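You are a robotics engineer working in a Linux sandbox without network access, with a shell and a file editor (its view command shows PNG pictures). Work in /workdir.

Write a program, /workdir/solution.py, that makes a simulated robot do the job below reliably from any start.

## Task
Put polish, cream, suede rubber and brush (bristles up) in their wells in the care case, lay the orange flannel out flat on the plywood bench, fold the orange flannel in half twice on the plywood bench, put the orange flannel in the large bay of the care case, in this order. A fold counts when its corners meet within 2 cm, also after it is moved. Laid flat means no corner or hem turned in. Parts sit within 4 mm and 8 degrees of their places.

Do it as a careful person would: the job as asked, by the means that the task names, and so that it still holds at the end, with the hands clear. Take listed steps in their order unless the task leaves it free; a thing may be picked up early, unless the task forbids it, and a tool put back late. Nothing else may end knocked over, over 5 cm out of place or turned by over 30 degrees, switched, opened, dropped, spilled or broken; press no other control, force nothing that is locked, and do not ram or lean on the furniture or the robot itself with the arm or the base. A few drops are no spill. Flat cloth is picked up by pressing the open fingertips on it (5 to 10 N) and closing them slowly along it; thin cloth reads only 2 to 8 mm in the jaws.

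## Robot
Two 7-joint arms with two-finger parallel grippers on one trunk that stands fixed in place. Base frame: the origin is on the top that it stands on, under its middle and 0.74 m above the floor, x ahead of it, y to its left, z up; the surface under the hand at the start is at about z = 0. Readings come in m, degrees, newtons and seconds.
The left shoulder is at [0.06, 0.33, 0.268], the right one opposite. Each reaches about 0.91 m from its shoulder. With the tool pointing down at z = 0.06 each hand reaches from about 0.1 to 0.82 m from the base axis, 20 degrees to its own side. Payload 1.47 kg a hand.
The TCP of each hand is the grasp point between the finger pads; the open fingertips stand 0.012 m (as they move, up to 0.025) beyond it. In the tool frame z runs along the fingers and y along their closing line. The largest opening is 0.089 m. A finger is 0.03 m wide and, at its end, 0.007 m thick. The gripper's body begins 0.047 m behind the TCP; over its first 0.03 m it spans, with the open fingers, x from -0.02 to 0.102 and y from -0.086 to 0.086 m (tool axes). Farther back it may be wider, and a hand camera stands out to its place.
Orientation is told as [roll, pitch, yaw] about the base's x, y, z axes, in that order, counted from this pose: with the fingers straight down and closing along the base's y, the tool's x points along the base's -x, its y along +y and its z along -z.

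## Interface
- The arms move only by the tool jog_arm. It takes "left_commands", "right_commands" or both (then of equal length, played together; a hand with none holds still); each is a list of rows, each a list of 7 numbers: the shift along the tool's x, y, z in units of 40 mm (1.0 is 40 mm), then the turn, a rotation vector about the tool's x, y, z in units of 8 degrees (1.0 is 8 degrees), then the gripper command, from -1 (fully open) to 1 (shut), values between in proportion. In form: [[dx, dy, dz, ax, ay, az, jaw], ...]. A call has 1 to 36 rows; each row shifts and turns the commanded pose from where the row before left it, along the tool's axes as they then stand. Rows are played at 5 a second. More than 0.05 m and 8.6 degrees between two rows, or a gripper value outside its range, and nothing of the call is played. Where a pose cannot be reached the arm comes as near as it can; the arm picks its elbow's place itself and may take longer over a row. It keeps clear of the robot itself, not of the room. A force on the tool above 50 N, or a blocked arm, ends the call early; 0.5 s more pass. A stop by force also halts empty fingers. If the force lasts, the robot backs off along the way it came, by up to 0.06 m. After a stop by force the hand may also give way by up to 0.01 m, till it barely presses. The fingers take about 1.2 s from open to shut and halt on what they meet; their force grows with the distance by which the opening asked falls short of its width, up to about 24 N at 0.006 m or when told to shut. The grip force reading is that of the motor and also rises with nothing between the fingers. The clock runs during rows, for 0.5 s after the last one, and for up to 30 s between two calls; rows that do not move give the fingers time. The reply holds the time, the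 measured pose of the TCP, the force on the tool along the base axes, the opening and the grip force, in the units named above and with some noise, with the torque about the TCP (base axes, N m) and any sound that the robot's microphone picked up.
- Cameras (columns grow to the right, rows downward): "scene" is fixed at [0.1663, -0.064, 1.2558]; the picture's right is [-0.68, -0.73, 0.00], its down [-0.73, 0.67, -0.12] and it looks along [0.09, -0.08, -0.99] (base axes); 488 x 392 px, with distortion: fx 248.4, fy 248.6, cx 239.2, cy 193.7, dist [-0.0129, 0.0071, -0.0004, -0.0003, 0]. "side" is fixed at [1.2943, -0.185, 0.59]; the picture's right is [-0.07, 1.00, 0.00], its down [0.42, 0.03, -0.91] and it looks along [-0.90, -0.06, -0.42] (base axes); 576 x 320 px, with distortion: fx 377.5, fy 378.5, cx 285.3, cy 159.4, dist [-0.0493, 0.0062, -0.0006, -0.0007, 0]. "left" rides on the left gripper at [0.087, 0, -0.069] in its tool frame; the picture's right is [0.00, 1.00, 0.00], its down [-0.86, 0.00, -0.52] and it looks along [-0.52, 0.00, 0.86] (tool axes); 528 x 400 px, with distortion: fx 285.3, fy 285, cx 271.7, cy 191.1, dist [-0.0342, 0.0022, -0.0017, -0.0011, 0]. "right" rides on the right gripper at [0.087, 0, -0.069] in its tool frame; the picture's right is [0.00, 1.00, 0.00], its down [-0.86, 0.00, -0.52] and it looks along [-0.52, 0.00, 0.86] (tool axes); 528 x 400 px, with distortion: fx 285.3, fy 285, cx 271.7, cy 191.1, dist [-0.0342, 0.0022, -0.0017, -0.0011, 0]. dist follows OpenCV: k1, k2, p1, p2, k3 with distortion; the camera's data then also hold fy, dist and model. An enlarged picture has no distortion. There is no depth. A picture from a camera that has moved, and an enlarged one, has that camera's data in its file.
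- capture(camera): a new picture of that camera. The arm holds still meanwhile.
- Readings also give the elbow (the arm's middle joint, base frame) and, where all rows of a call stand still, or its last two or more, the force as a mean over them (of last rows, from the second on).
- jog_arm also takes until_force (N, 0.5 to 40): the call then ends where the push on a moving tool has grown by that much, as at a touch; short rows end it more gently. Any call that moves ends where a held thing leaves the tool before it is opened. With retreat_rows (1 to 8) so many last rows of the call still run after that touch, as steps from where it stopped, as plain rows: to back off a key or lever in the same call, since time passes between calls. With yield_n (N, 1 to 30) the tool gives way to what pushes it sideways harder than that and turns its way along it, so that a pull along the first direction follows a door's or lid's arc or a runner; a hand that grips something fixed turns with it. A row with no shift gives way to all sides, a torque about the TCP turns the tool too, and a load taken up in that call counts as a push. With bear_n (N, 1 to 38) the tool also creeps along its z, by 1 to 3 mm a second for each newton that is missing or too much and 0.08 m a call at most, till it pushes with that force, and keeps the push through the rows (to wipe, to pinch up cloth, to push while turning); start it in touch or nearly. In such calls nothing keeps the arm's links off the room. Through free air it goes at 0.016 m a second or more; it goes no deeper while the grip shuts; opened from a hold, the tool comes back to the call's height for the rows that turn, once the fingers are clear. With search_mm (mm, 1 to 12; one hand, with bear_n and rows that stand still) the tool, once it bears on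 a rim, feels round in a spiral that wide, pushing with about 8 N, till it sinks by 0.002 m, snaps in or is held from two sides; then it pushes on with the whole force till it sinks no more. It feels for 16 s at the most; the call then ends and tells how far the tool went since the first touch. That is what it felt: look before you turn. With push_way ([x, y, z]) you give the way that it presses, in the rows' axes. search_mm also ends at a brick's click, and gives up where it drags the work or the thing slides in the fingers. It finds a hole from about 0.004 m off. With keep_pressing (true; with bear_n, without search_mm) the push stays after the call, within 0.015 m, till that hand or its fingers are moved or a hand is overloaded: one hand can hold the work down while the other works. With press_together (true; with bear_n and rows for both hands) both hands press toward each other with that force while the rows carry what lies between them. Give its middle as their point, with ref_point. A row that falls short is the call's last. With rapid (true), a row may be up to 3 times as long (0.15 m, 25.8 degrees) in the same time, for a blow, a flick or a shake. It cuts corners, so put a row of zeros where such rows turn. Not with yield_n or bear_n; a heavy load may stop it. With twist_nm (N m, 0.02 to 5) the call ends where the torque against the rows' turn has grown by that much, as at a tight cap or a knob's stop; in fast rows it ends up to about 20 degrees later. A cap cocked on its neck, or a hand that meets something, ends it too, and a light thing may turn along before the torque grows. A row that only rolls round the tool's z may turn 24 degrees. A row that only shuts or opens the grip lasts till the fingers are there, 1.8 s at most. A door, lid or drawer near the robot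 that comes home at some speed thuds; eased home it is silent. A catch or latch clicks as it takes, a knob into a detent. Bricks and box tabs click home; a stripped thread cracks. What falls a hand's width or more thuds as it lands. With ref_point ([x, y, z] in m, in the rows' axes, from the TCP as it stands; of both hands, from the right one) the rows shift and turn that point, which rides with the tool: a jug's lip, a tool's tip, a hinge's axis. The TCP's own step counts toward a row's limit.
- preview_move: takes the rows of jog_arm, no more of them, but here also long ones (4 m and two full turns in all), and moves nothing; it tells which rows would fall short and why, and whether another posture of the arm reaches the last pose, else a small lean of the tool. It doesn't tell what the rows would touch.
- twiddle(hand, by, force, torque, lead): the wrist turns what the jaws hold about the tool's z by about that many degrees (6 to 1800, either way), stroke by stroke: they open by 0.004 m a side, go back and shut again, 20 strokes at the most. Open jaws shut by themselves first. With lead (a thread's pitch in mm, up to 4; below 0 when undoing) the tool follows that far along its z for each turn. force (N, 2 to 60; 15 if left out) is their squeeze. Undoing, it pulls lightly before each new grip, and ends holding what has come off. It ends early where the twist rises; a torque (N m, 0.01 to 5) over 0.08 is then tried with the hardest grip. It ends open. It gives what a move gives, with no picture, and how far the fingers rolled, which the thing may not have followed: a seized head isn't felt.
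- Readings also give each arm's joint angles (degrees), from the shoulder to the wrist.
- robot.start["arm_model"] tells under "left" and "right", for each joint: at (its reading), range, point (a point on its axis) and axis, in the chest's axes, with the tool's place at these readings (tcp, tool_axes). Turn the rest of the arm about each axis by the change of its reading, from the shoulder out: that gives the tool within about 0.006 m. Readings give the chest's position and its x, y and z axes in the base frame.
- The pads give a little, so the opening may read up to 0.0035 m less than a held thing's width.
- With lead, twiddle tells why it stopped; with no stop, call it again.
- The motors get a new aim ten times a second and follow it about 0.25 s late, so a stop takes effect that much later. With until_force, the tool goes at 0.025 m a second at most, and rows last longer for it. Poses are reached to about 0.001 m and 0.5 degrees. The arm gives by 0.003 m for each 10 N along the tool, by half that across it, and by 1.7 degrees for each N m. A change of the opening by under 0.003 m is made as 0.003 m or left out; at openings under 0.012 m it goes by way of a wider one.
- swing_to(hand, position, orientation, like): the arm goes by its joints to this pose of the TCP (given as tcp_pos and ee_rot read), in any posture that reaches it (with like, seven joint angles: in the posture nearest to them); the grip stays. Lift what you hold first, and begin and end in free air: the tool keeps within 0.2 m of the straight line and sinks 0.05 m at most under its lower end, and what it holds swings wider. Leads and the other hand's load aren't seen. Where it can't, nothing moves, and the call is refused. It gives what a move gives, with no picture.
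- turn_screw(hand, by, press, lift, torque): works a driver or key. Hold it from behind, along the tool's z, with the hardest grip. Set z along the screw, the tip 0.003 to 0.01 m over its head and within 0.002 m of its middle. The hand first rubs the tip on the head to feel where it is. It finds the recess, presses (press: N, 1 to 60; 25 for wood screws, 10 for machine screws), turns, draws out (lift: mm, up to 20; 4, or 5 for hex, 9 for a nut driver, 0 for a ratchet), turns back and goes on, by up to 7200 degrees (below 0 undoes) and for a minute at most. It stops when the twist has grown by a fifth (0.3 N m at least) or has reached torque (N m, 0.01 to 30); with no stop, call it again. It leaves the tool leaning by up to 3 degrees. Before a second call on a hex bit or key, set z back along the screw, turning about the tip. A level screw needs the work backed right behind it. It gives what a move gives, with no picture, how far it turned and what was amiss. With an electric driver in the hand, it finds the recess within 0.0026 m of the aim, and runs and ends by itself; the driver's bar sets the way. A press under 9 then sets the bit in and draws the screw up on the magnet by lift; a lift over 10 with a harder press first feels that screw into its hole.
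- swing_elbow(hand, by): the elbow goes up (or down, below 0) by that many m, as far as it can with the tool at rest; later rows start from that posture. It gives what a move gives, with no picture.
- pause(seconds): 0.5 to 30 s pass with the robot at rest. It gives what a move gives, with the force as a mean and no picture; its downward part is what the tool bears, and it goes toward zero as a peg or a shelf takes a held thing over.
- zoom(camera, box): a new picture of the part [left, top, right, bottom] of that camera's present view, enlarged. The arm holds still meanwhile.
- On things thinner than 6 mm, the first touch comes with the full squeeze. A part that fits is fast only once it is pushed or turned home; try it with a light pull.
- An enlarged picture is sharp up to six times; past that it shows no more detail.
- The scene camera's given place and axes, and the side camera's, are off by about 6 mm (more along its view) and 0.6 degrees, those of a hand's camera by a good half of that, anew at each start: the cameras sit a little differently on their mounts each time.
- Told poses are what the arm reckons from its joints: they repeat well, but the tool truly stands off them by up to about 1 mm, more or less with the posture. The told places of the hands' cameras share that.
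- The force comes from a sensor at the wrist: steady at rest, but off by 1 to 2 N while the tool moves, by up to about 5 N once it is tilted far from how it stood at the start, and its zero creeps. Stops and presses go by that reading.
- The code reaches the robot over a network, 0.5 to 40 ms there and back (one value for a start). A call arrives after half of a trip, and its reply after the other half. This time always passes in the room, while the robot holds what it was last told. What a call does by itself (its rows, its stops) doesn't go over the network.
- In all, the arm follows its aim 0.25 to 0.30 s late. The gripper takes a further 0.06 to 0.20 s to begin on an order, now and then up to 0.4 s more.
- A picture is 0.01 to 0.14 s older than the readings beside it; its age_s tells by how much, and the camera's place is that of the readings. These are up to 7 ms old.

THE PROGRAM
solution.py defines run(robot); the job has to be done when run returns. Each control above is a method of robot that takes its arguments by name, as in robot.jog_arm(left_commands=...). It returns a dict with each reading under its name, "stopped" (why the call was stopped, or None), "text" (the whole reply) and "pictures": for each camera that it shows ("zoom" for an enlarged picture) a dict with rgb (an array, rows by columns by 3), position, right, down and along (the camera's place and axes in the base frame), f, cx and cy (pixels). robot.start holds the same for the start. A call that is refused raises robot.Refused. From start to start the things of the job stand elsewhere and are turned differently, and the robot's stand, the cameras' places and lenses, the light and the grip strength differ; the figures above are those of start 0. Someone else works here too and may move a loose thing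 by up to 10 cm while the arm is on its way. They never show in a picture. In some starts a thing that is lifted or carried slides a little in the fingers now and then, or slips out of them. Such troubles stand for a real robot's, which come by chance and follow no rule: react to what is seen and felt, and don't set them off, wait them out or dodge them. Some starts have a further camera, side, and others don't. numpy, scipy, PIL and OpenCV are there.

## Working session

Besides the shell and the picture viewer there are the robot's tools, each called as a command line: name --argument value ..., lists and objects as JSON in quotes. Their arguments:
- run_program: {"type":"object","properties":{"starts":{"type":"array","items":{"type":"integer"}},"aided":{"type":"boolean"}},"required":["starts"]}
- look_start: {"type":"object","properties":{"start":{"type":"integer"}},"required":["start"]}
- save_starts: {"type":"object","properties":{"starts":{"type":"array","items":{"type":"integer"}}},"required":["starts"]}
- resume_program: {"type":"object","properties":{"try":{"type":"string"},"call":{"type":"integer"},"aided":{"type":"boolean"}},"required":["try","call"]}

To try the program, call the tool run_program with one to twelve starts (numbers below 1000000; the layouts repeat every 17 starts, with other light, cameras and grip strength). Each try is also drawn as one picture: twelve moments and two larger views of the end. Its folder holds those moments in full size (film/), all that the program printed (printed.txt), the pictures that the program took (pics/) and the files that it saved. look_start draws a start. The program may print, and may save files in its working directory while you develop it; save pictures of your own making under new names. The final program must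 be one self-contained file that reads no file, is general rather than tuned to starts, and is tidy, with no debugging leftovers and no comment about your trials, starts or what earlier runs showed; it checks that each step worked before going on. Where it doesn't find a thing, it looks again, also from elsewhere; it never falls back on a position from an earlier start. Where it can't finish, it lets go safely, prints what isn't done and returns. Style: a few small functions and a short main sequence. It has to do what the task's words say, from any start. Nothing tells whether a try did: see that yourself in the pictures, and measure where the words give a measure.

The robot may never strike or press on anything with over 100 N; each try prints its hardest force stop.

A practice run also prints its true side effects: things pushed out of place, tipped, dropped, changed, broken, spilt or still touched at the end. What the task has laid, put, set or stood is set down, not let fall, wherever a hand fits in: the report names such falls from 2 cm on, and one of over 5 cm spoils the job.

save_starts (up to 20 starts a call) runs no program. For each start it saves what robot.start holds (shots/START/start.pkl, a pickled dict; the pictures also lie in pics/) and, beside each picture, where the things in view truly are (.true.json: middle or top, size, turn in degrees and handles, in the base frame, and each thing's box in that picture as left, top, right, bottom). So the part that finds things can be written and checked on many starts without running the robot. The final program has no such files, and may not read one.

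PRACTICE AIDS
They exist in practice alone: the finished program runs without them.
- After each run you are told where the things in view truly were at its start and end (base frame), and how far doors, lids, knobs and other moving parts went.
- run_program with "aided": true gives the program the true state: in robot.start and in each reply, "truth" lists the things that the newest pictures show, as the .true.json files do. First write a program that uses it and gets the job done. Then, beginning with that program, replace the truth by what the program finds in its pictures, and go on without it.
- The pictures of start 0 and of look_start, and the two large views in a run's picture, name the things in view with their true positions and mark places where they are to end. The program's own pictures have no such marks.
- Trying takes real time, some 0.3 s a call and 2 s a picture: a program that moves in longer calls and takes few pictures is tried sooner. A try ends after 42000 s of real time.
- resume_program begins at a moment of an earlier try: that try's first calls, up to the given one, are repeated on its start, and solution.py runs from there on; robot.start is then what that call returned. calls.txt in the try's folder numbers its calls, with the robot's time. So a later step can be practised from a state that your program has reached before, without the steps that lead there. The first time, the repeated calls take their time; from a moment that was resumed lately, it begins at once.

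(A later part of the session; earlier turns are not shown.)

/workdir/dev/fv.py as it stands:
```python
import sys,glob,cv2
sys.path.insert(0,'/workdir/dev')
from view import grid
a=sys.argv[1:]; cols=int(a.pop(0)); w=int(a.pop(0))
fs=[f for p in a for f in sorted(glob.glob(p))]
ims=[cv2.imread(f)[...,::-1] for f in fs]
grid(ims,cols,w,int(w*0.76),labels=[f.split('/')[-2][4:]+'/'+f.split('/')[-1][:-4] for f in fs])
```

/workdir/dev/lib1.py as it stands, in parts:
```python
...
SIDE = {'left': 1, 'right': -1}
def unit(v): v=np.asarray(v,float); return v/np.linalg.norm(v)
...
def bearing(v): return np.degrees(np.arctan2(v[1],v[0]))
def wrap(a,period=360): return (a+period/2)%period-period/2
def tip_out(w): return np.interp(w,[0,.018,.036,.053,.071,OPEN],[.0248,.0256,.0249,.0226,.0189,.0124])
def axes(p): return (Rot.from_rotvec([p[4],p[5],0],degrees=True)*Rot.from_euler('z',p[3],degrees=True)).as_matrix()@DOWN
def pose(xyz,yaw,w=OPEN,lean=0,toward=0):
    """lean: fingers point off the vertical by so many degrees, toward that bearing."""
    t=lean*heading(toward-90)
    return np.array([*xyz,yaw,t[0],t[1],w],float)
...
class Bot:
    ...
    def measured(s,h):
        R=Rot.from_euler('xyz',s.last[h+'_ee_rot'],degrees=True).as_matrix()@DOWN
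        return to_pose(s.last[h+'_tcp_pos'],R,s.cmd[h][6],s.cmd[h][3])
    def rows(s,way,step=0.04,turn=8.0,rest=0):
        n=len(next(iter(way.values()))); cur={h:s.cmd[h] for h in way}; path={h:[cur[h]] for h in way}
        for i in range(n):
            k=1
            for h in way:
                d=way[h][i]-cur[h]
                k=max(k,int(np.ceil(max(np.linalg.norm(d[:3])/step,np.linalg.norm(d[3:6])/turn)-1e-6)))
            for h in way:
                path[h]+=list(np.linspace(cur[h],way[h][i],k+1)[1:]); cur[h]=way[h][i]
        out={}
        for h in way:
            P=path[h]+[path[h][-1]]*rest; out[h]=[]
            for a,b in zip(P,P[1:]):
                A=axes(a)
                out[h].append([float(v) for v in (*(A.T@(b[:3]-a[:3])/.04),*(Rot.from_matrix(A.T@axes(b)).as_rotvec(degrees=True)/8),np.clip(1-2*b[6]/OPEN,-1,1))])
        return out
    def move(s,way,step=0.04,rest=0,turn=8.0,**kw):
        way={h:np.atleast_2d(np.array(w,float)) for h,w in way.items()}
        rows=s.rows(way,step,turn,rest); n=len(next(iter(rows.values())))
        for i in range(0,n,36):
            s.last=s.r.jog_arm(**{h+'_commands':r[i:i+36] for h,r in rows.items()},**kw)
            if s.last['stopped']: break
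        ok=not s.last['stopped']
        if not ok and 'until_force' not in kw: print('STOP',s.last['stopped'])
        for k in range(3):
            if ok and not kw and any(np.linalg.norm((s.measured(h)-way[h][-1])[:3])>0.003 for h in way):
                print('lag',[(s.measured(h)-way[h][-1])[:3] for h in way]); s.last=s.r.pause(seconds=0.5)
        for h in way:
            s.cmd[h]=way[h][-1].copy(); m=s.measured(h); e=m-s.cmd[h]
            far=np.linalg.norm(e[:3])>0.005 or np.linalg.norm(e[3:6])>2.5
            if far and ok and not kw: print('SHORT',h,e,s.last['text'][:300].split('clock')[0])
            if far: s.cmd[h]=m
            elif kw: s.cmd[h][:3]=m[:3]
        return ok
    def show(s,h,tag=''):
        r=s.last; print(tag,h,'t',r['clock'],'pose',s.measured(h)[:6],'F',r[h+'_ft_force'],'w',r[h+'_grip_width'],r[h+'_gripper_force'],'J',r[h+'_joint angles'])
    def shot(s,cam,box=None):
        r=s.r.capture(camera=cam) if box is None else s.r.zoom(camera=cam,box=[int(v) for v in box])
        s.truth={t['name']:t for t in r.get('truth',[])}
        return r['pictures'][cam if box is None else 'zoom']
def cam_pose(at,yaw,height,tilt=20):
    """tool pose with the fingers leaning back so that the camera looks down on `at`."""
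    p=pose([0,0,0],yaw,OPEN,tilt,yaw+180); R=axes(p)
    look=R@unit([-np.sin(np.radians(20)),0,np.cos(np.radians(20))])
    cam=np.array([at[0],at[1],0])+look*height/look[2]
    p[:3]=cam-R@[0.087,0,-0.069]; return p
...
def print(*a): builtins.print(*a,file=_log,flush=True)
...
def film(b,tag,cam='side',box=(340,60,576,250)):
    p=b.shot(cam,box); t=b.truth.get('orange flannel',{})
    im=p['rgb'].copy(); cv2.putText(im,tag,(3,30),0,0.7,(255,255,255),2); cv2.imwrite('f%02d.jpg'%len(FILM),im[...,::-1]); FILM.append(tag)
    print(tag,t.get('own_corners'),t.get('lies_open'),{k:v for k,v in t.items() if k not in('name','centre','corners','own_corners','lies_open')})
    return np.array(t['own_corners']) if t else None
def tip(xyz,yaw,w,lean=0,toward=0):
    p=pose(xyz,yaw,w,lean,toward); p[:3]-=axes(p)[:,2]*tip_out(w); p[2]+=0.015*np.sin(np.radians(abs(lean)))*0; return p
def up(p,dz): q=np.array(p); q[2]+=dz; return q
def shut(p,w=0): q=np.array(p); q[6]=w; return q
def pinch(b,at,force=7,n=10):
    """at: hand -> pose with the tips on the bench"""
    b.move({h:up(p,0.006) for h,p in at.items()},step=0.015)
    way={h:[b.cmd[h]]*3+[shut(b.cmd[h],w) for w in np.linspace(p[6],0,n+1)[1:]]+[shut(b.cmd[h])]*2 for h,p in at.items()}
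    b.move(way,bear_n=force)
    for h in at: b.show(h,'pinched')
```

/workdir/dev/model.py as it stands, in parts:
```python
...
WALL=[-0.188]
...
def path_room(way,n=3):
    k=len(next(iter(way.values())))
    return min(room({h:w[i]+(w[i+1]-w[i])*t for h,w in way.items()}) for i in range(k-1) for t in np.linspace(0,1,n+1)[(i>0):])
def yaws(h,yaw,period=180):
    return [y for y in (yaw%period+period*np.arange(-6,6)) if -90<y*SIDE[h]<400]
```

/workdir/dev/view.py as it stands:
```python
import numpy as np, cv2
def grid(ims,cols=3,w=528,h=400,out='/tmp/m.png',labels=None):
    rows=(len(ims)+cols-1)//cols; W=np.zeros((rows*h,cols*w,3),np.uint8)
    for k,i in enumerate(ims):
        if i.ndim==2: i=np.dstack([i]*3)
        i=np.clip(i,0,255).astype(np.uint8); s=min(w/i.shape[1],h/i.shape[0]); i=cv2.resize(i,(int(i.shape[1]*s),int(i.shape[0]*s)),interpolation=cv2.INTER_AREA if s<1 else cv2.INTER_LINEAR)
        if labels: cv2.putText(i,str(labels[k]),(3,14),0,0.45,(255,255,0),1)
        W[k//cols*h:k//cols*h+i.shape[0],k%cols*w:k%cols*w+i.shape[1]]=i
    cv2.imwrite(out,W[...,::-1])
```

```bash
cd /workdir; python3 - <<'E'
s=open('dev/lib1.py').read()
a=s.index("        for k in range(3):\n            if ok and not kw"); z=s.index("        return ok")
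s=s[:a]+"""        for h in way:
            if ok: s.cmd[h]=way[h][-1].copy()
        for k in range(3):
            if ok and not kw and any(np.linalg.norm((s.measured(h)-s.cmd[h])[:3])>0.004 for h in way):
                print('lag',[(s.measured(h)-s.cmd[h])[:3] for h in way]); s.last=s.r.pause(seconds=0.5)
        for h in way:
            m=s.measured(h); e=m-s.cmd[h]; m[6]=way[h][-1][6]
            F=np.array(s.last[h+'_ft_force']); press=F[2] if F[2]>2.5 else 0
            m[2]-=press*0.0003
            far=np.linalg.norm(e[:3])>0.005 or np.linalg.norm(e[3:6])>2.5
            if far and ok and not kw: print('SHORT',h,e,s.last['text'][:300].split('clock')[0])
            if far or not ok: s.cmd[h]=m
            elif kw or np.linalg.norm((m-s.cmd[h])[:3])>0.0015: s.cmd[h][:3]=m[:3]
"""+s[z:]
a=s.index("def tip(")
s=s[:a]+'''def tip(xyz,yaw,w,lean=0,toward=0):
    """pose whose lowest fingertip edge stands at xyz"""
    p=pose(xyz,yaw,w,lean,toward); R=axes(p); p[:3]-=R[:,2]*tip_out(w)
    p[:3]+=R[:,0]*np.clip(R[2,0]*0.06,-0.011,0.011); return p
def up(p,dz): q=np.array(p); q[2]+=dz; return q
def shut(p,w=0): q=np.array(p); q[6]=w; return q
def pinch(b,at,force=7):
    """at: hand -> pose with the tips on the bench"""
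    b.move({h:up(p,0.012) for h,p in at.items()},step=0.02)
    b.move({h:up(p,0.003) for h,p in at.items()},step=0.005)
    w=max(p[6] for p in at.values()); n=int(np.ceil((w-0.009)/0.007))
    way={h:[b.cmd[h]]*3+[shut(b.cmd[h],w) for w in np.linspace(p[6],0.009,n+1)[1:]]+[shut(b.cmd[h])]*3 for h,p in at.items()}
    b.move(way,bear_n=force)
    for h in at: b.show(h,'pinched')
'''
open('dev/lib1.py','w').write(s)
E
cat > dev/cl.py <<'E'
L=0.28
HOME={'left':pose([0.40,0.24,0.16],180,0.04),'right':pose([0.42,-0.18,0.16],-180,0.04)}
def lay_path(case,fwd,span,yaw):
    ym=case[1]+0.345; far=case[0]+0.14
    if fwd: prof=[(0.33,0.33,15),(far-0.34,0.29,35),(far-0.26,0.235,35),(far-0.13,0.08,25),(far-0.07,0.03,10),(far-0.03,0.004,0)]
    else: prof=[(0.42,0.33,0),(far+0.05,0.27,-25),(far-0.02,0.2,-25),(far-0.15,0.08,-10),(far-0.21,0.03,0),(far-0.245,0.004,0)]
    return {h:[tip([x,ym+SIDE[h]*span/2,z],yaw[h],0,l,180) for x,z,l in prof] for h in yaw}
def lay_plan(b,pts,ins,w,case):
    best=None
    for order in ((0,1),(1,0)):
        P=dict(zip(SIDE,[pts[i] for i in order])); N=dict(zip(SIDE,[ins[i] for i in order]))
        turn=wrap(90-bearing(P['left']-P['right'])); opts={}
        fwd=abs(wrap(bearing(ins[0]+ins[1])+turn))>90
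        for h in SIDE:
            opts[h]=[]
            for y in yaws(h,bearing(N[h])+90):
                ye=y+turn+wrap((180 if fwd else 0)-bearing(N[h])-turn)
                for lean in (0,10,-10,20,-20):
                    a=tip(P[h],y,w,lean,y); e=lay_path(case,fwd,0.22,{h:ye})[h]
                    way=[up(a,0.05),a,up(a,0.05),e[0],e[1]]
                    m=path_room({h:way},2)
                    if m>-0.005: opts[h].append((way,abs(lean)*0.0005))
        for (l,cl),(r,cr) in itertools.product(opts['left'],opts['right']):
            m=min(0.02,path_room({'left':l,'right':r},2))-cl-cr
            if best is None or m>best[0]: best=(m,l,r,fwd)
    return best
def lay(b,pts,ins,case,w=0.03,tag=''):
    m,l,r,fwd=lay_plan(b,pts,ins,w,case); print('plan',m,fwd,l[1],r[1],l[3][3],r[3][3])
    yaw={'left':l[3][3],'right':r[3][3]}
    b.move({'left':HOME['left']+[0,0,0,l[0][3]-180,0,0,0],'right':HOME['right']+[0,0,0,r[0][3]+180,0,0,0]})
    b.move({'left':l[0],'right':r[0]})
    pinch(b,{'left':l[1],'right':r[1]})
    d=min(0.22,np.linalg.norm(pts[0]-pts[1]))
    b.move({'left':[shut(l[2]),lay_path(case,fwd,d,yaw)['left'][0]],'right':[shut(r[2]),lay_path(case,fwd,d,yaw)['right'][0]]},step=0.025,turn=6,rest=3)
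    f0=b.last['left_ft_force'][1]-b.last['right_ft_force'][1]
    for d in np.arange(0.2,0.262,0.005):
        b.move({h:p[0] for h,p in lay_path(case,fwd,d,yaw).items()},rest=1); f=(b.last['left_ft_force'][1]-b.last['right_ft_force'][1]-f0)/2
        print('span %.3f %.1f'%(d,f),b.last['left_grip_width'],b.last['right_grip_width'])
        if f<-1.5: break
    d-=0.003
    film(b,tag+'taut','scene',sbox(b,[0.36,0.19,0.2])); path=lay_path(case,fwd,d,yaw)
    b.move({h:p[1] for h,p in path.items()},step=0.025,rest=3); film(b,tag+'back','scene',sbox(b,[0.36,0.19,0.1]))
    b.move({h:p[2:] for h,p in path.items()},step=0.025)
    s=np.array([1 if fwd else -1,0,0,0,0,0,0])
    b.move({h:[b.cmd[h]]*2+[shut(b.cmd[h]+s*x/2,x) for x in (0.008,0.016,0.024,0.032,0.032)] for h in SIDE},bear_n=4); film(b,tag+'open','scene',sbox(b,[0.4,0.19,0.0]))
    b.move({h:up(b.cmd[h],0.08) for h in SIDE},step=0.02)
    return top(b,case,tag)
def sbox(b,at,half=0.25):
    p=b.r.start['pictures']['scene'] if 'scene' in b.r.start['pictures'] else b.shot('scene')
    d=np.array(at)-p['position']; z=d@p['along']; u=p['f']*(d@p['right'])/z+p['cx']; v=p['f']*(d@p['down'])/z+p['cy']; r=p['f']*half/z
    return [max(0,u-r*1.25),max(0,v-r),min(487,u+r*1.25),min(391,v+r)]
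def top(b,case,tag):
    b.move({'left':cam_pose([0.40,case[1]+0.34],180,0.38,10),'right':HOME['right']},rest=2)
    return film(b,tag+'top','left',(100,0,444,260))
E
cat > dev/e6.py <<'E'
def run(robot):
    b=Bot(robot); T={t['name']:t for t in robot.start['truth']}
    case=np.array(T['wooden care case']['centre']); WALL[0]=case[0]-0.63
    C=np.array(T['orange flannel']['own_corners']); mid=np.array(T['orange flannel']['centre'])
    for it in range(3):
        C[:,2]=0; mid[2]=0
        i=2 if it==0 else max(range(4),key=lambda i:-abs(np.linalg.norm(C[i]-C[(i+1)%4])-L)+0.01*(i==0))
        a,c=C[i],C[(i+1)%4]; e=unit(a-c); n=np.cross(e,[0,0,1.]); n*=np.sign(n@(mid-a)); print('pair',i)
        if it==0: pts=[a+unit(mid-a)*0.03,c+unit(mid-c)*0.03]
        else: pts=[a-e*0.018+n*0.022,c+e*0.018+n*0.022]
        C=lay(b,pts,[n,n],case,tag=str(it)); t=b.truth['orange flannel']; mid=np.array(t['centre'])
        if t['lies_open']>0.95: break
E
cat dev/lib1.py dev/model.py dev/cl.py dev/e6.py > solution.py
```

```text
(no output)
```

run_program --starts '[6,11,8]' --aided true

```text
start 6: the program ran to its end; ended at 140 s after 84 calls; force stops 0; side effects: none; picture: runs/009_start6/film.png
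truly, at the start (base frame, m): red polish tin middle [0.222, -0.315, 0.025], turned 90.0 degrees; blue cream jar middle [0.138, 0.018, 0.021], turned 156.0 degrees; shoe brush middle [0.222, -0.195, 0.028], turned 90.0 degrees; grey suede rubber middle [0.138, -0.055, 0.016], turned -90.0 degrees; orange flannel middle [0.274, 0.186, 0.016], its own corners [[0.365, 0.192, 0.001], [0.273, 0.252, 0.002], [0.18, 0.205, 0.01], [0.352, 0.089, 0.003]], 30% lying open; plywood bench top [0.152, -0.21, 0.0], turned 90.0 degrees; large bay of the care case top [0.392, -0.232, 0.017], turned 90.0 degrees; wooden care case middle [0.392, -0.16, 0.027], turned 90.0 degrees; care kit board middle [0.337, -0.16, 0.006], turned 90.0 degrees
truly, at the end (base frame, m): red polish tin middle [0.222, -0.315, 0.025], turned 90.0 degrees; blue cream jar middle [0.138, 0.018, 0.021], turned 156.0 degrees; shoe brush middle [0.222, -0.195, 0.028], turned 90.0 degrees; grey suede rubber middle [0.138, -0.055, 0.016], turned -90.0 degrees; orange flannel middle [0.431, 0.097, 0.012], its own corners [[0.529, 0.01, 0.014], [0.431, 0.115, 0.001], [0.505, 0.077, 0.004], [0.299, 0.041, 0.001]], 37% lying open; plywood bench top [0.152, -0.21, 0.0], turned 90.0 degrees; large bay of the care case top [0.392, -0.232, 0.017], turned 90.0 degrees; wooden care case middle [0.392, -0.16, 0.027], turned 90.0 degrees; care kit board middle [0.337, -0.16, 0.006], turned 90.0 degrees

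start 11: the program ran to its end; ended at 139 s after 83 calls; force stops 1, the hardest at 56 N; side effects: pressed on the robot itself with the arm or base; picture: runs/009_start11/film.png
truly, at the start (base frame, m): red polish tin middle [0.222, -0.315, 0.025], turned 90.0 degrees; blue cream jar middle [0.13, -0.108, 0.021], turned -84.0 degrees; shoe brush middle [0.222, -0.195, 0.028], turned 90.0 degrees; grey suede rubber middle [0.125, -0.019, 0.012], turned 5.0 degrees; orange flannel middle [0.381, 0.199, 0.017], its own corners [[0.472, 0.214, 0.001], [0.364, 0.272, 0.002], [0.271, 0.184, 0.001], [0.473, 0.125, 0.003]], 32% lying open; plywood bench top [0.152, -0.21, 0.0], turned 90.0 degrees; large bay of the care case top [0.392, -0.232, 0.017], turned 90.0 degrees; wooden care case middle [0.392, -0.16, 0.027], turned 90.0 degrees; care kit board middle [0.337, -0.16, 0.006], turned 90.0 degrees
truly, at the end (base frame, m): red polish tin middle [0.223, -0.324, 0.025], turned 90.0 degrees; blue cream jar middle [0.13, -0.108, 0.021], turned -84.0 degrees; shoe brush middle [0.222, -0.204, 0.028], turned 91.0 degrees; grey suede rubber middle [0.125, -0.019, 0.012], turned 5.0 degrees; orange flannel middle [0.316, 0.097, 0.012], its own corners [[0.365, 0.008, 0.017], [0.325, 0.124, 0.007], [0.47, 0.101, 0.009], [0.283, 0.051, 0.002]], 32% lying open; plywood bench top [0.152, -0.21, 0.0], turned 90.0 degrees; large bay of the care case top [0.393, -0.244, 0.017], turned 91.0 degrees; wooden care case middle [0.392, -0.172, 0.027], turned 91.0 degrees; care kit board middle [0.336, -0.179, 0.006], turned 92.0 degrees

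start 8: the program ran to its end; ended at 136 s after 83 calls; force stops 0; side effects: none; picture: runs/009_start8/film.png
truly, at the start (base frame, m): red polish tin middle [0.222, -0.315, 0.025], turned 90.0 degrees; blue cream jar middle [0.194, -0.041, 0.033], turned 144.0 degrees; shoe brush middle [0.222, -0.195, 0.028], turned 90.0 degrees; grey suede rubber middle [0.158, -0.124, 0.021], turned -170.0 degrees; orange flannel middle [0.305, 0.166, 0.017], its own corners [[0.391, 0.169, 0.007], [0.304, 0.236, 0.002], [0.202, 0.164, 0.006], [0.347, 0.075, 0.005]], 29% lying open; plywood bench top [0.152, -0.21, 0.0], turned 90.0 degrees; large bay of the care case top [0.392, -0.232, 0.017], turned 90.0 degrees; wooden care case middle [0.392, -0.16, 0.027], turned 90.0 degrees; care kit board middle [0.337, -0.16, 0.006], turned 90.0 degrees
truly, at the end (base frame, m): red polish tin middle [0.222, -0.315, 0.025], turned 90.0 degrees; blue cream jar middle [0.194, -0.041, 0.033], turned 144.0 degrees; shoe brush middle [0.222, -0.195, 0.028], turned 90.0 degrees; grey suede rubber middle [0.158, -0.124, 0.021], turned -170.0 degrees; orange flannel middle [0.438, 0.139, 0.005], its own corners [[0.498, 0.315, 0.001], [0.374, 0.111, 0.001], [0.377, 0.068, 0.002], [0.278, 0.168, 0.001]], 58% lying open; plywood bench top [0.152, -0.21, 0.0], turned 90.0 degrees; large bay of the care case top [0.392, -0.232, 0.017], turned 90.0 degrees; wooden care case middle [0.392, -0.16, 0.027], turned 90.0 degrees; care kit board middle [0.337, -0.16, 0.006], turned 90.0 degrees
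truly, parts that move: near heel margin turns from 0 (shut) to 80 (open) degrees: 77.1 at the start, 77.1 to 77.1 on the way, 77.1 at the end; far heel margin turns from 0 (shut) to 80 (open) degrees: 74.5 at the start, 74.5 to 74.5 on the way, 74.5 at the end; near waist margin turns from 0 (shut) to 80 (open) degrees: 75.9 at the start, 75.9 to 75.9 on the way, 75.9 at the end
```

```bash
cd /workdir; grep -h -e STOP -e SHORT -e top\  -e plan -e pinched -e pair runs/009_start*/log.txt | sed 's/  */ /g; s/J .*//; s/pose \[.*\] F/F/' | cut -c1-170; grep span runs/009_start11/log.txt | tr '\n' ';';  python3 dev/fv.py 8 200 'runs/009_start*/f*.jpg'
```

```text
pair 2
plan -0.019230047640500354 False [ 0.3007 0.1881 0.0251 163.718 0. 0. 0.03 ] [ 0.448 0.1443 0.0274 -196.282 5.6073 19.1979 0.03 ] 90.0 -270.0
pinched left t 22.9 F [-0.7, 0.4, 4.9] w 0.0029 27.6 
pinched right t 22.9 F [-1.5, -1.2, 7.9] w 0.0 11.6 
0top [[0.558, 0.341, 0.004], [0.416, 0.298, 0.001], [0.288, 0.316, 0.004], [0.435, 0.216, 0.001]] 0.43 {'top_z': 0.046}
pair 2
plan 0.012894577405754972 False [ 0.3153 0.3241 0.0251 325.7736 -0. -0. 0.03 ] [ 0.4276 0.2476 0.0266 -214.2264 5.6246 8.2682 0.03 ] 270.0 -270.0
pinched left t 56.1 F [0.9, -1.0, 8.5] w 0.0 22.3 
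pinched right t 56.1 F [0.0, -0.8, 6.8] w 0.0029 28.0 
SHORT right [-0.0012 -0.0019 -0.0047 0.3 0. 0. 0. ] 
SHORT right [ 0.0026 0.0039 0.0065 -0.3052 0.5947 -1.0031 0. ] 
1top [[0.385, -0.03, 0.028], [0.338, 0.081, 0.019], [0.471, 0.052, 0.012], [0.292, 0.017, 0.013]] 0.29 {'top_z': 0.05}
pair 2
plan -0.0181327825207706 True [ 0.4491 0.0701 0.0251 11.0635 0. -0. 0.03 ] [ 0.3054 0.042 0.0251 -168.9365 -0. 0. 0.03 ] 90.0 -90.0
SHORT left [ 0.0042 0.0025 0.0102 -1.5306 -3.0749 0.8024 0. ] 
SHORT right [ 0.0015 0.0023 0.0211 -2.9431 -1.144 3.7763 0. ] 
STOP stopped in row 2 (right hand): the force on the tool passed its limit at 56 N (the readings are from after the stop) (hand on the other arm); the commanded pose is n
STOP stopped in row 5 (right hand): the arm was blocked (hand on the other arm); the commanded pose is now the measured one
pinched left t 108.9 F [9.6, -3.2, -4.3] w 0.0128 0.0 
pinched right t 108.9 F [-3.3, -3.8, 6.3] w 0.0145 0.5 
STOP stopped in row 2 (right hand): the arm was blocked (hand on the other arm); the commanded pose is now the measured one
STOP stopped in row 6 (right hand): the held thing left the tool; the commanded pose is now the measured one
SHORT left [-0.0039 -0.0038 0.0009 -2.7648 0.9487 -1.6303 0. ] 
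SHORT right [ 0.0059 -0.0026 -0.0026 -2.9263 -0.7974 1.1575 0. ] 
SHORT left [-0.0031 -0.0058 0.0062 -2.1395 0.1126 -0.6847 0. ] 
SHORT right [ 0.0079 -0.005 -0.004 -1.7639 0.5825 1.2983 0. ] 
SHORT left [-0.0158 0.0283 -0.0043 0.4021 -0.5972 -0.4042 0. ] 
SHORT right [ 0.0083 0.0226 0.0115 -0.2965 -0.8026 -0.4958 0. ] 
SHORT left [ 0.024 -0.0058 0.0081 3.6 0.5212 1.7164 0. ] 
SHORT right [ 0.0023 0.0044 -0.0016 3.8827 -0.9752 -1.8704 0. ] 
2top [[0.365, 0.008, 0.017], [0.325, 0.124, 0.007], [0.47, 0.101, 0.009], [0.283, 0.051, 0.002]] 0.32 {'top_z': 0.041}
pair 2
plan -0.010189766187616942 False [ 0.2045 0.2024 0.0266 146.0035 5.5914 8.2907 0.03 ] [ 0.3318 0.1134 0.0274 -213.9965 11.1828 16.5814 0.03 ] 90.0 -270.0
pinched left t 17.2 F [-0.7, -0.4, 6.1] w 0.0024 20.3 
pinched right t 17.2 F [-0.5, 0.0, 8.7] w 0.0011 14.4 
STOP stopped in row 12 (right hand): the held thing left the tool; the commanded pose is now the measured one
0top [[0.485, 0.328, 0.001], [0.429, 0.373, 0.002], [0.276, 0.331, 0.001], [0.553, 0.257, 0.001]] 0.43 {'top_z': 0.043}
pair 2
plan -0.01053046153650103 True [ 0.2877 0.3051 0.0251 165.0428 0. 0. 0.03 ] [ 0.5316 0.2399 0.0274 -194.9572 -5.1619 -19.3224 0.03 ] 90.0 -270.0
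pinched left t 62.2 F [0.7, 0.9, 6.7] w 0.0024 18.3 
pinched right t 62.2 F [-0.9, -1.5, 8.3] w 0.0084 6.6 
STOP stopped in row 5 (right hand): the held thing left the tool; the commanded pose is now the measured one
1top [[0.252, 0.323, 0.001], [0.369, 0.305, 0.008], [0.427, 0.399, 0.001], [0.288, 0.195, 0.002]] 0.35 {'top_z': 0.044}
pair 2
plan 0.02 False [ 0.435 0.3717 0.0251 235.7306 -0. 0. 0.03 ] [ 0.3163 0.1975 0.0251 -124.2694 -0. 0. 0.03 ] 270.0 -90.0
pinched left t 111.4 F [-1.0, 1.0, 7.2] w 0.0 14.4 
pinched right t 111.4 F [0.4, -1.5, 7.1] w 0.0024 24.6 
STOP stopped in row 3 (left hand): the held thing left the tool; the commanded pose is now the measured one
2top [[0.529, 0.01, 0.014], [0.431, 0.115, 0.001], [0.505, 0.077, 0.004], [0.299, 0.041, 0.001]] 0.37 {'top_z': 0.038}
pair 2
plan -0.023284082411095718 False [ 0.232 0.1646 0.0251 148.4587 0. 0. 0.03 ] [ 0.3329 0.1031 0.0274 -211.5413 10.4623 17.0453 0.03 ] 90.0 -270.0
pinched left t 18.6 F [-0.2, -0.7, 5.7] w 0.0027 16.9 
pinched right t 18.6 F [-0.9, -1.6, 9.0] w 0.0 5.2 
SHORT left [-0.003 0.0054 -0.0069 -0.3001 0.0995 -0.1005 0. ] 
SHORT right [ 0.0042 -0.0047 0.0087 -1.1956 2.5036 0.1477 0. ] 
SHORT left [ 0.0019 -0.0058 0.0065 0.3001 -0.0995 -0.1005 0. ] 
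SHORT right [-0.0042 0.0034 -0.005 1.0022 -2.4979 -0.1436 0. ] 
0top [[0.567, 0.277, 0.005], [0.382, 0.32, 0.004], [0.246, 0.358, 0.001], [0.534, 0.288, 0.001]] 0.41 {'top_z': 0.031}
pair 2
plan -0.02108010196990182 False [ 0.5113 0.2709 0.0251 166.3388 0. 0. 0.03 ] [ 0.2583 0.3324 0.0251 -193.6612 0. 0. 0.03 ] 270.0 -90.0
pinched left t 60.2 F [0.5, 0.7, 6.5] w 0.0085 2.7 
pinched right t 60.2 F [-0.2, -1.4, 6.9] w 0.0 7.7 
SHORT right [-0.0008 -0.0016 -0.0047 0.2 0.1 0.0003 0. ] 
1top [[0.263, 0.358, 0.001], [0.484, 0.273, 0.005], [0.582, 0.213, -0.041], [0.443, 0.347, 0.001]] 0.39 {'top_z': 0.029}
pair 0
plan -0.0015716988127708878 True [ 0.2664 0.3331 0.0266 158.9625 3.5898 9.3335 0.03 ] [ 0.4593 0.2589 0.0251 -201.0375 0. 0. 0.03 ] 90.00000000000003 -270.0
pinched left t 103.6 F [0.3, -0.8, 5.4] w 0.0095 24.2 
pinched right t 103.6 F [0.1, 0.8, 8.1] w 0.002 17.0 
2top [[0.498, 0.315, 0.001], [0.374, 0.111, 0.001], [0.377, 0.068, 0.002], [0.278, 0.168, 0.001]] 0.58 {'top_z': 0.046}
span 0.200 -2.2 0.0029 0.0;span 0.200 0.0 0.0 0.0029;span 0.205 -0.2 0.0 0.0029;span 0.210 -0.1 0.0 0.0029;span 0.215 -0.1 0.0 0.0029;span 0.220 0.0 0.0 0.0029;span 0.225 0.1 0.0 0.0029;span 0.230 0.2 0.0 0.0029;span 0.235 -0.2 0.0 0.0029;span 0.240 -0.1 0.0 0.0029;span 0.245 -0.2 0.0 0.0029;span 0.250 0.1 0.0 0.0029;span 0.255 -0.1 0.0 0.0029;span 0.260 -0.1 0.0 0.0029;span 0.200 1.8 0.0 0.0;span 0.205 -4.2 0.0 0.0;
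```

View /tmp/m.png

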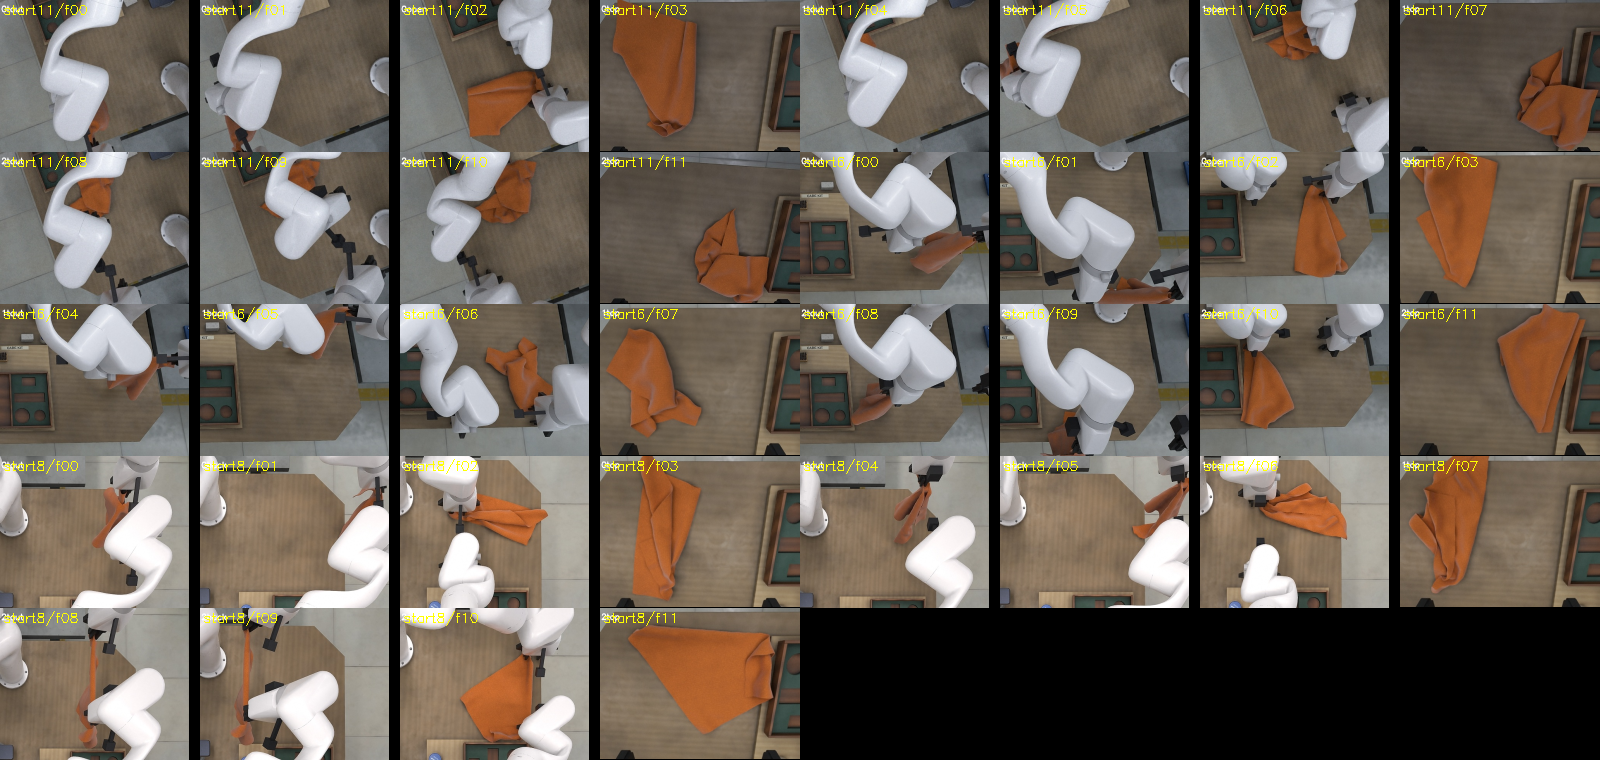

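```bash
cd /workdir; cat > dev/see.py <<'E'
def project(pic, pts):
    d=np.asarray(pts,float)-pic['position']; z=np.maximum(d@pic['along'],1e-3); x=d@pic['right']/z; y=d@pic['down']/z
    if 'dist' in pic:
        k1,k2,p1,p2,k3=pic['dist']; r=np.minimum(x*x+y*y,2.5); k=1+k1*r+k2*r*r+k3*r**3
        x,y=x*k+2*p1*x*y+p2*(r+2*x*x),y*k+p1*(r+2*y*y)+2*p2*x*y
    return np.stack([pic['f']*x+pic['cx'],pic.get('fy',pic['f'])*y+pic['cy']],-1)
def ray(pic,px):
    px=np.asarray(px,float); K=np.array([[pic['f'],0,pic['cx']],[0,pic.get('fy',pic['f']),pic['cy']],[0,0,1]])
    n=cv2.undistortPoints(px.reshape(-1,1,2),K,np.asarray(pic.get('dist',np.zeros(5)),float)).reshape(px.shape)
    return n[...,:1]*pic['right']+n[...,1:]*pic['down']+pic['along']
def on_plane(pic,px,z):
    r=ray(pic,px); return pic['position']+r*((z-pic['position'][2])/r[...,2:])
def plan_view(pic,centre,half,z=0.002,mm=0.001):
    g=np.arange(-half,half,mm); X,Y=np.meshgrid(g+centre[0],g+centre[1])
    uv=project(pic,np.dstack([X,Y,0*X+z])).astype('f4')
    return cv2.remap(pic['rgb'],uv[...,0],uv[...,1],cv2.INTER_LINEAR)
E
cat > dev/ld.py <<'E'
import os,sys,glob,re
sys.path.insert(0,'/workdir/dev')
exec(open('/workdir/dev/lib1.py').read().split('import builtins')[0]); exec(open('/workdir/dev/see.py').read())
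from view import grid
def loadpic(f):
    j=json.load(open(f[:-4]+'.json')); p={k:(np.array(v) if isinstance(v,list) else v) for k,v in j.items()}; p['rgb']=cv2.imread(f)[...,::-1].copy(); return p
E
cd dev; cat > /tmp/t.py <<'E'
exec(open('/workdir/dev/ld.py').read())
def lin(a): return (a/255.)**2.2
for s in range(17):
    d=pickle.load(open(f'/workdir/shots/{s}/start.pkl','rb')); T={t['name']:t for t in json.load(open(f'/workdir/shots/{s}/pics/000_scene.true.json'))['things']}
    c=np.array(T['wooden care case']['centre']); out=[]
    for cam in ('scene','left'):
        p=d['pictures'][cam]; im=cv2.blur(p['rgb'].astype('f4'),(3,3))
        def at(P):
            u,v=project(p,P).round().astype(int)
            if not(0<=u<im.shape[1] and 0<=v<im.shape[0]): return '-'
            r,g,b=im[v,u]; return '%3d %.2f %.2f'%(g,np.log(r/g),np.log(g/b))
        out.append('bench '+at([c[0]+0.12,c[1]+0.3,0])+' | green '+at(c+[0.027,0.1,0])+' | floor '+at(c+[0.05,-0.02,-0.01])+(' | cloth '+at(T['orange flannel']['centre']) if cam=='scene' else ''))
    print(s,'   ##  '.join(out))
E
python3 /tmp/t.py
```

```text
0 bench 122 0.13 0.19 | green  98 -0.23 0.08 | floor 106 0.29 0.14 | cloth  86 0.56 0.48   ##  bench 129 0.13 0.18 | green 111 -0.24 0.06 | floor 104 0.35 0.28
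1 bench  86 0.11 0.19 | green  73 -0.27 0.08 | floor  74 0.26 0.15 | cloth  48 0.66 0.77   ##  bench 104 0.14 0.25 | green  89 -0.23 0.10 | floor  89 0.32 0.25
2 bench 102 0.11 0.21 | green  80 -0.28 0.07 | floor  98 0.28 0.17 | cloth  32 0.09 -0.05   ##  bench 108 0.14 0.21 | green  91 -0.26 0.09 | floor  91 0.36 0.28
3 bench 149 -0.09 -0.03 | green  82 -0.34 0.06 | floor  88 0.18 0.16 | cloth  90 0.48 0.58   ##  bench 108 0.08 0.16 | green  89 -0.30 0.04 | floor  84 0.30 0.24
4 bench 116 0.13 0.13 | green  87 -0.23 0.08 | floor  94 0.33 0.20 | cloth  62 0.64 0.60   ##  bench 127 0.14 0.19 | green - | floor  94 0.37 0.31
5 bench  25 0.02 0.14 | green  51 -0.20 0.13 | floor  73 0.26 0.23 | cloth  70 0.54 0.61   ##  bench  99 0.11 0.20 | green  87 -0.28 0.06 | floor  89 0.33 0.26
6 bench 133 -0.01 -0.03 | green  77 -0.28 0.06 | floor  86 0.28 0.17 | cloth  75 0.57 0.63   ##  bench  96 0.13 0.19 | green - | floor -
7 bench  81 0.15 0.27 | green  70 -0.24 0.14 | floor  89 0.32 0.26 | cloth  64 0.62 0.66   ##  bench  95 0.16 0.22 | green  87 -0.24 0.11 | floor  95 0.36 0.31
8 bench 255 0.00 0.00 | green 100 -0.20 0.11 | floor 102 0.30 0.17 | cloth  91 0.63 0.67   ##  bench 125 0.15 0.21 | green 113 -0.24 0.08 | floor 110 0.35 0.27
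9 bench 106 0.08 0.14 | green  82 -0.27 0.08 | floor  92 0.30 0.24 | cloth  80 0.50 0.38   ##  bench 106 0.15 0.21 | green  89 -0.23 0.09 | floor  85 0.40 0.35
10 bench  89 -0.00 -0.03 | green  86 -0.25 0.07 | floor  88 0.33 0.24 | cloth  76 0.59 0.58   ##  bench 103 0.15 0.23 | green  92 -0.26 0.09 | floor  91 0.36 0.27
11 bench 142 -0.01 -0.04 | green  74 -0.26 0.07 | floor  81 0.30 0.18 | cloth 162 0.01 -0.02   ##  bench  95 0.12 0.14 | green  81 -0.27 0.01 | floor  80 0.35 0.22
12 bench 145 0.07 0.06 | green  90 -0.18 0.12 | floor  97 0.35 0.21 | cloth  82 0.61 0.60   ##  bench 110 0.13 0.20 | green  97 -0.26 0.08 | floor  97 0.35 0.26
13 bench  89 0.05 0.02 | green  72 -0.07 0.15 | floor  73 0.32 0.20 | cloth  75 0.68 0.76   ##  bench 108 0.15 0.25 | green 100 -0.24 0.12 | floor  96 0.38 0.36
14 bench 101 0.16 0.24 | green  80 -0.18 0.13 | floor  84 0.31 0.21 | cloth  72 0.63 0.65   ##  bench 113 0.20 0.28 | green  94 -0.16 0.16 | floor  96 0.42 0.35
15 bench 138 -0.04 -0.08 | green  77 -0.28 0.02 | floor  85 0.22 0.09 | cloth  63 0.56 0.48   ##  bench  98 0.06 0.12 | green  92 -0.34 0.00 | floor  89 0.28 0.20
16 bench 134 0.02 -0.02 | green  88 -0.23 0.05 | floor  87 0.29 0.13 | cloth  90 0.58 0.56   ##  bench 106 0.17 0.18 | green  96 -0.21 0.06 | floor  92 0.42 0.29
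```

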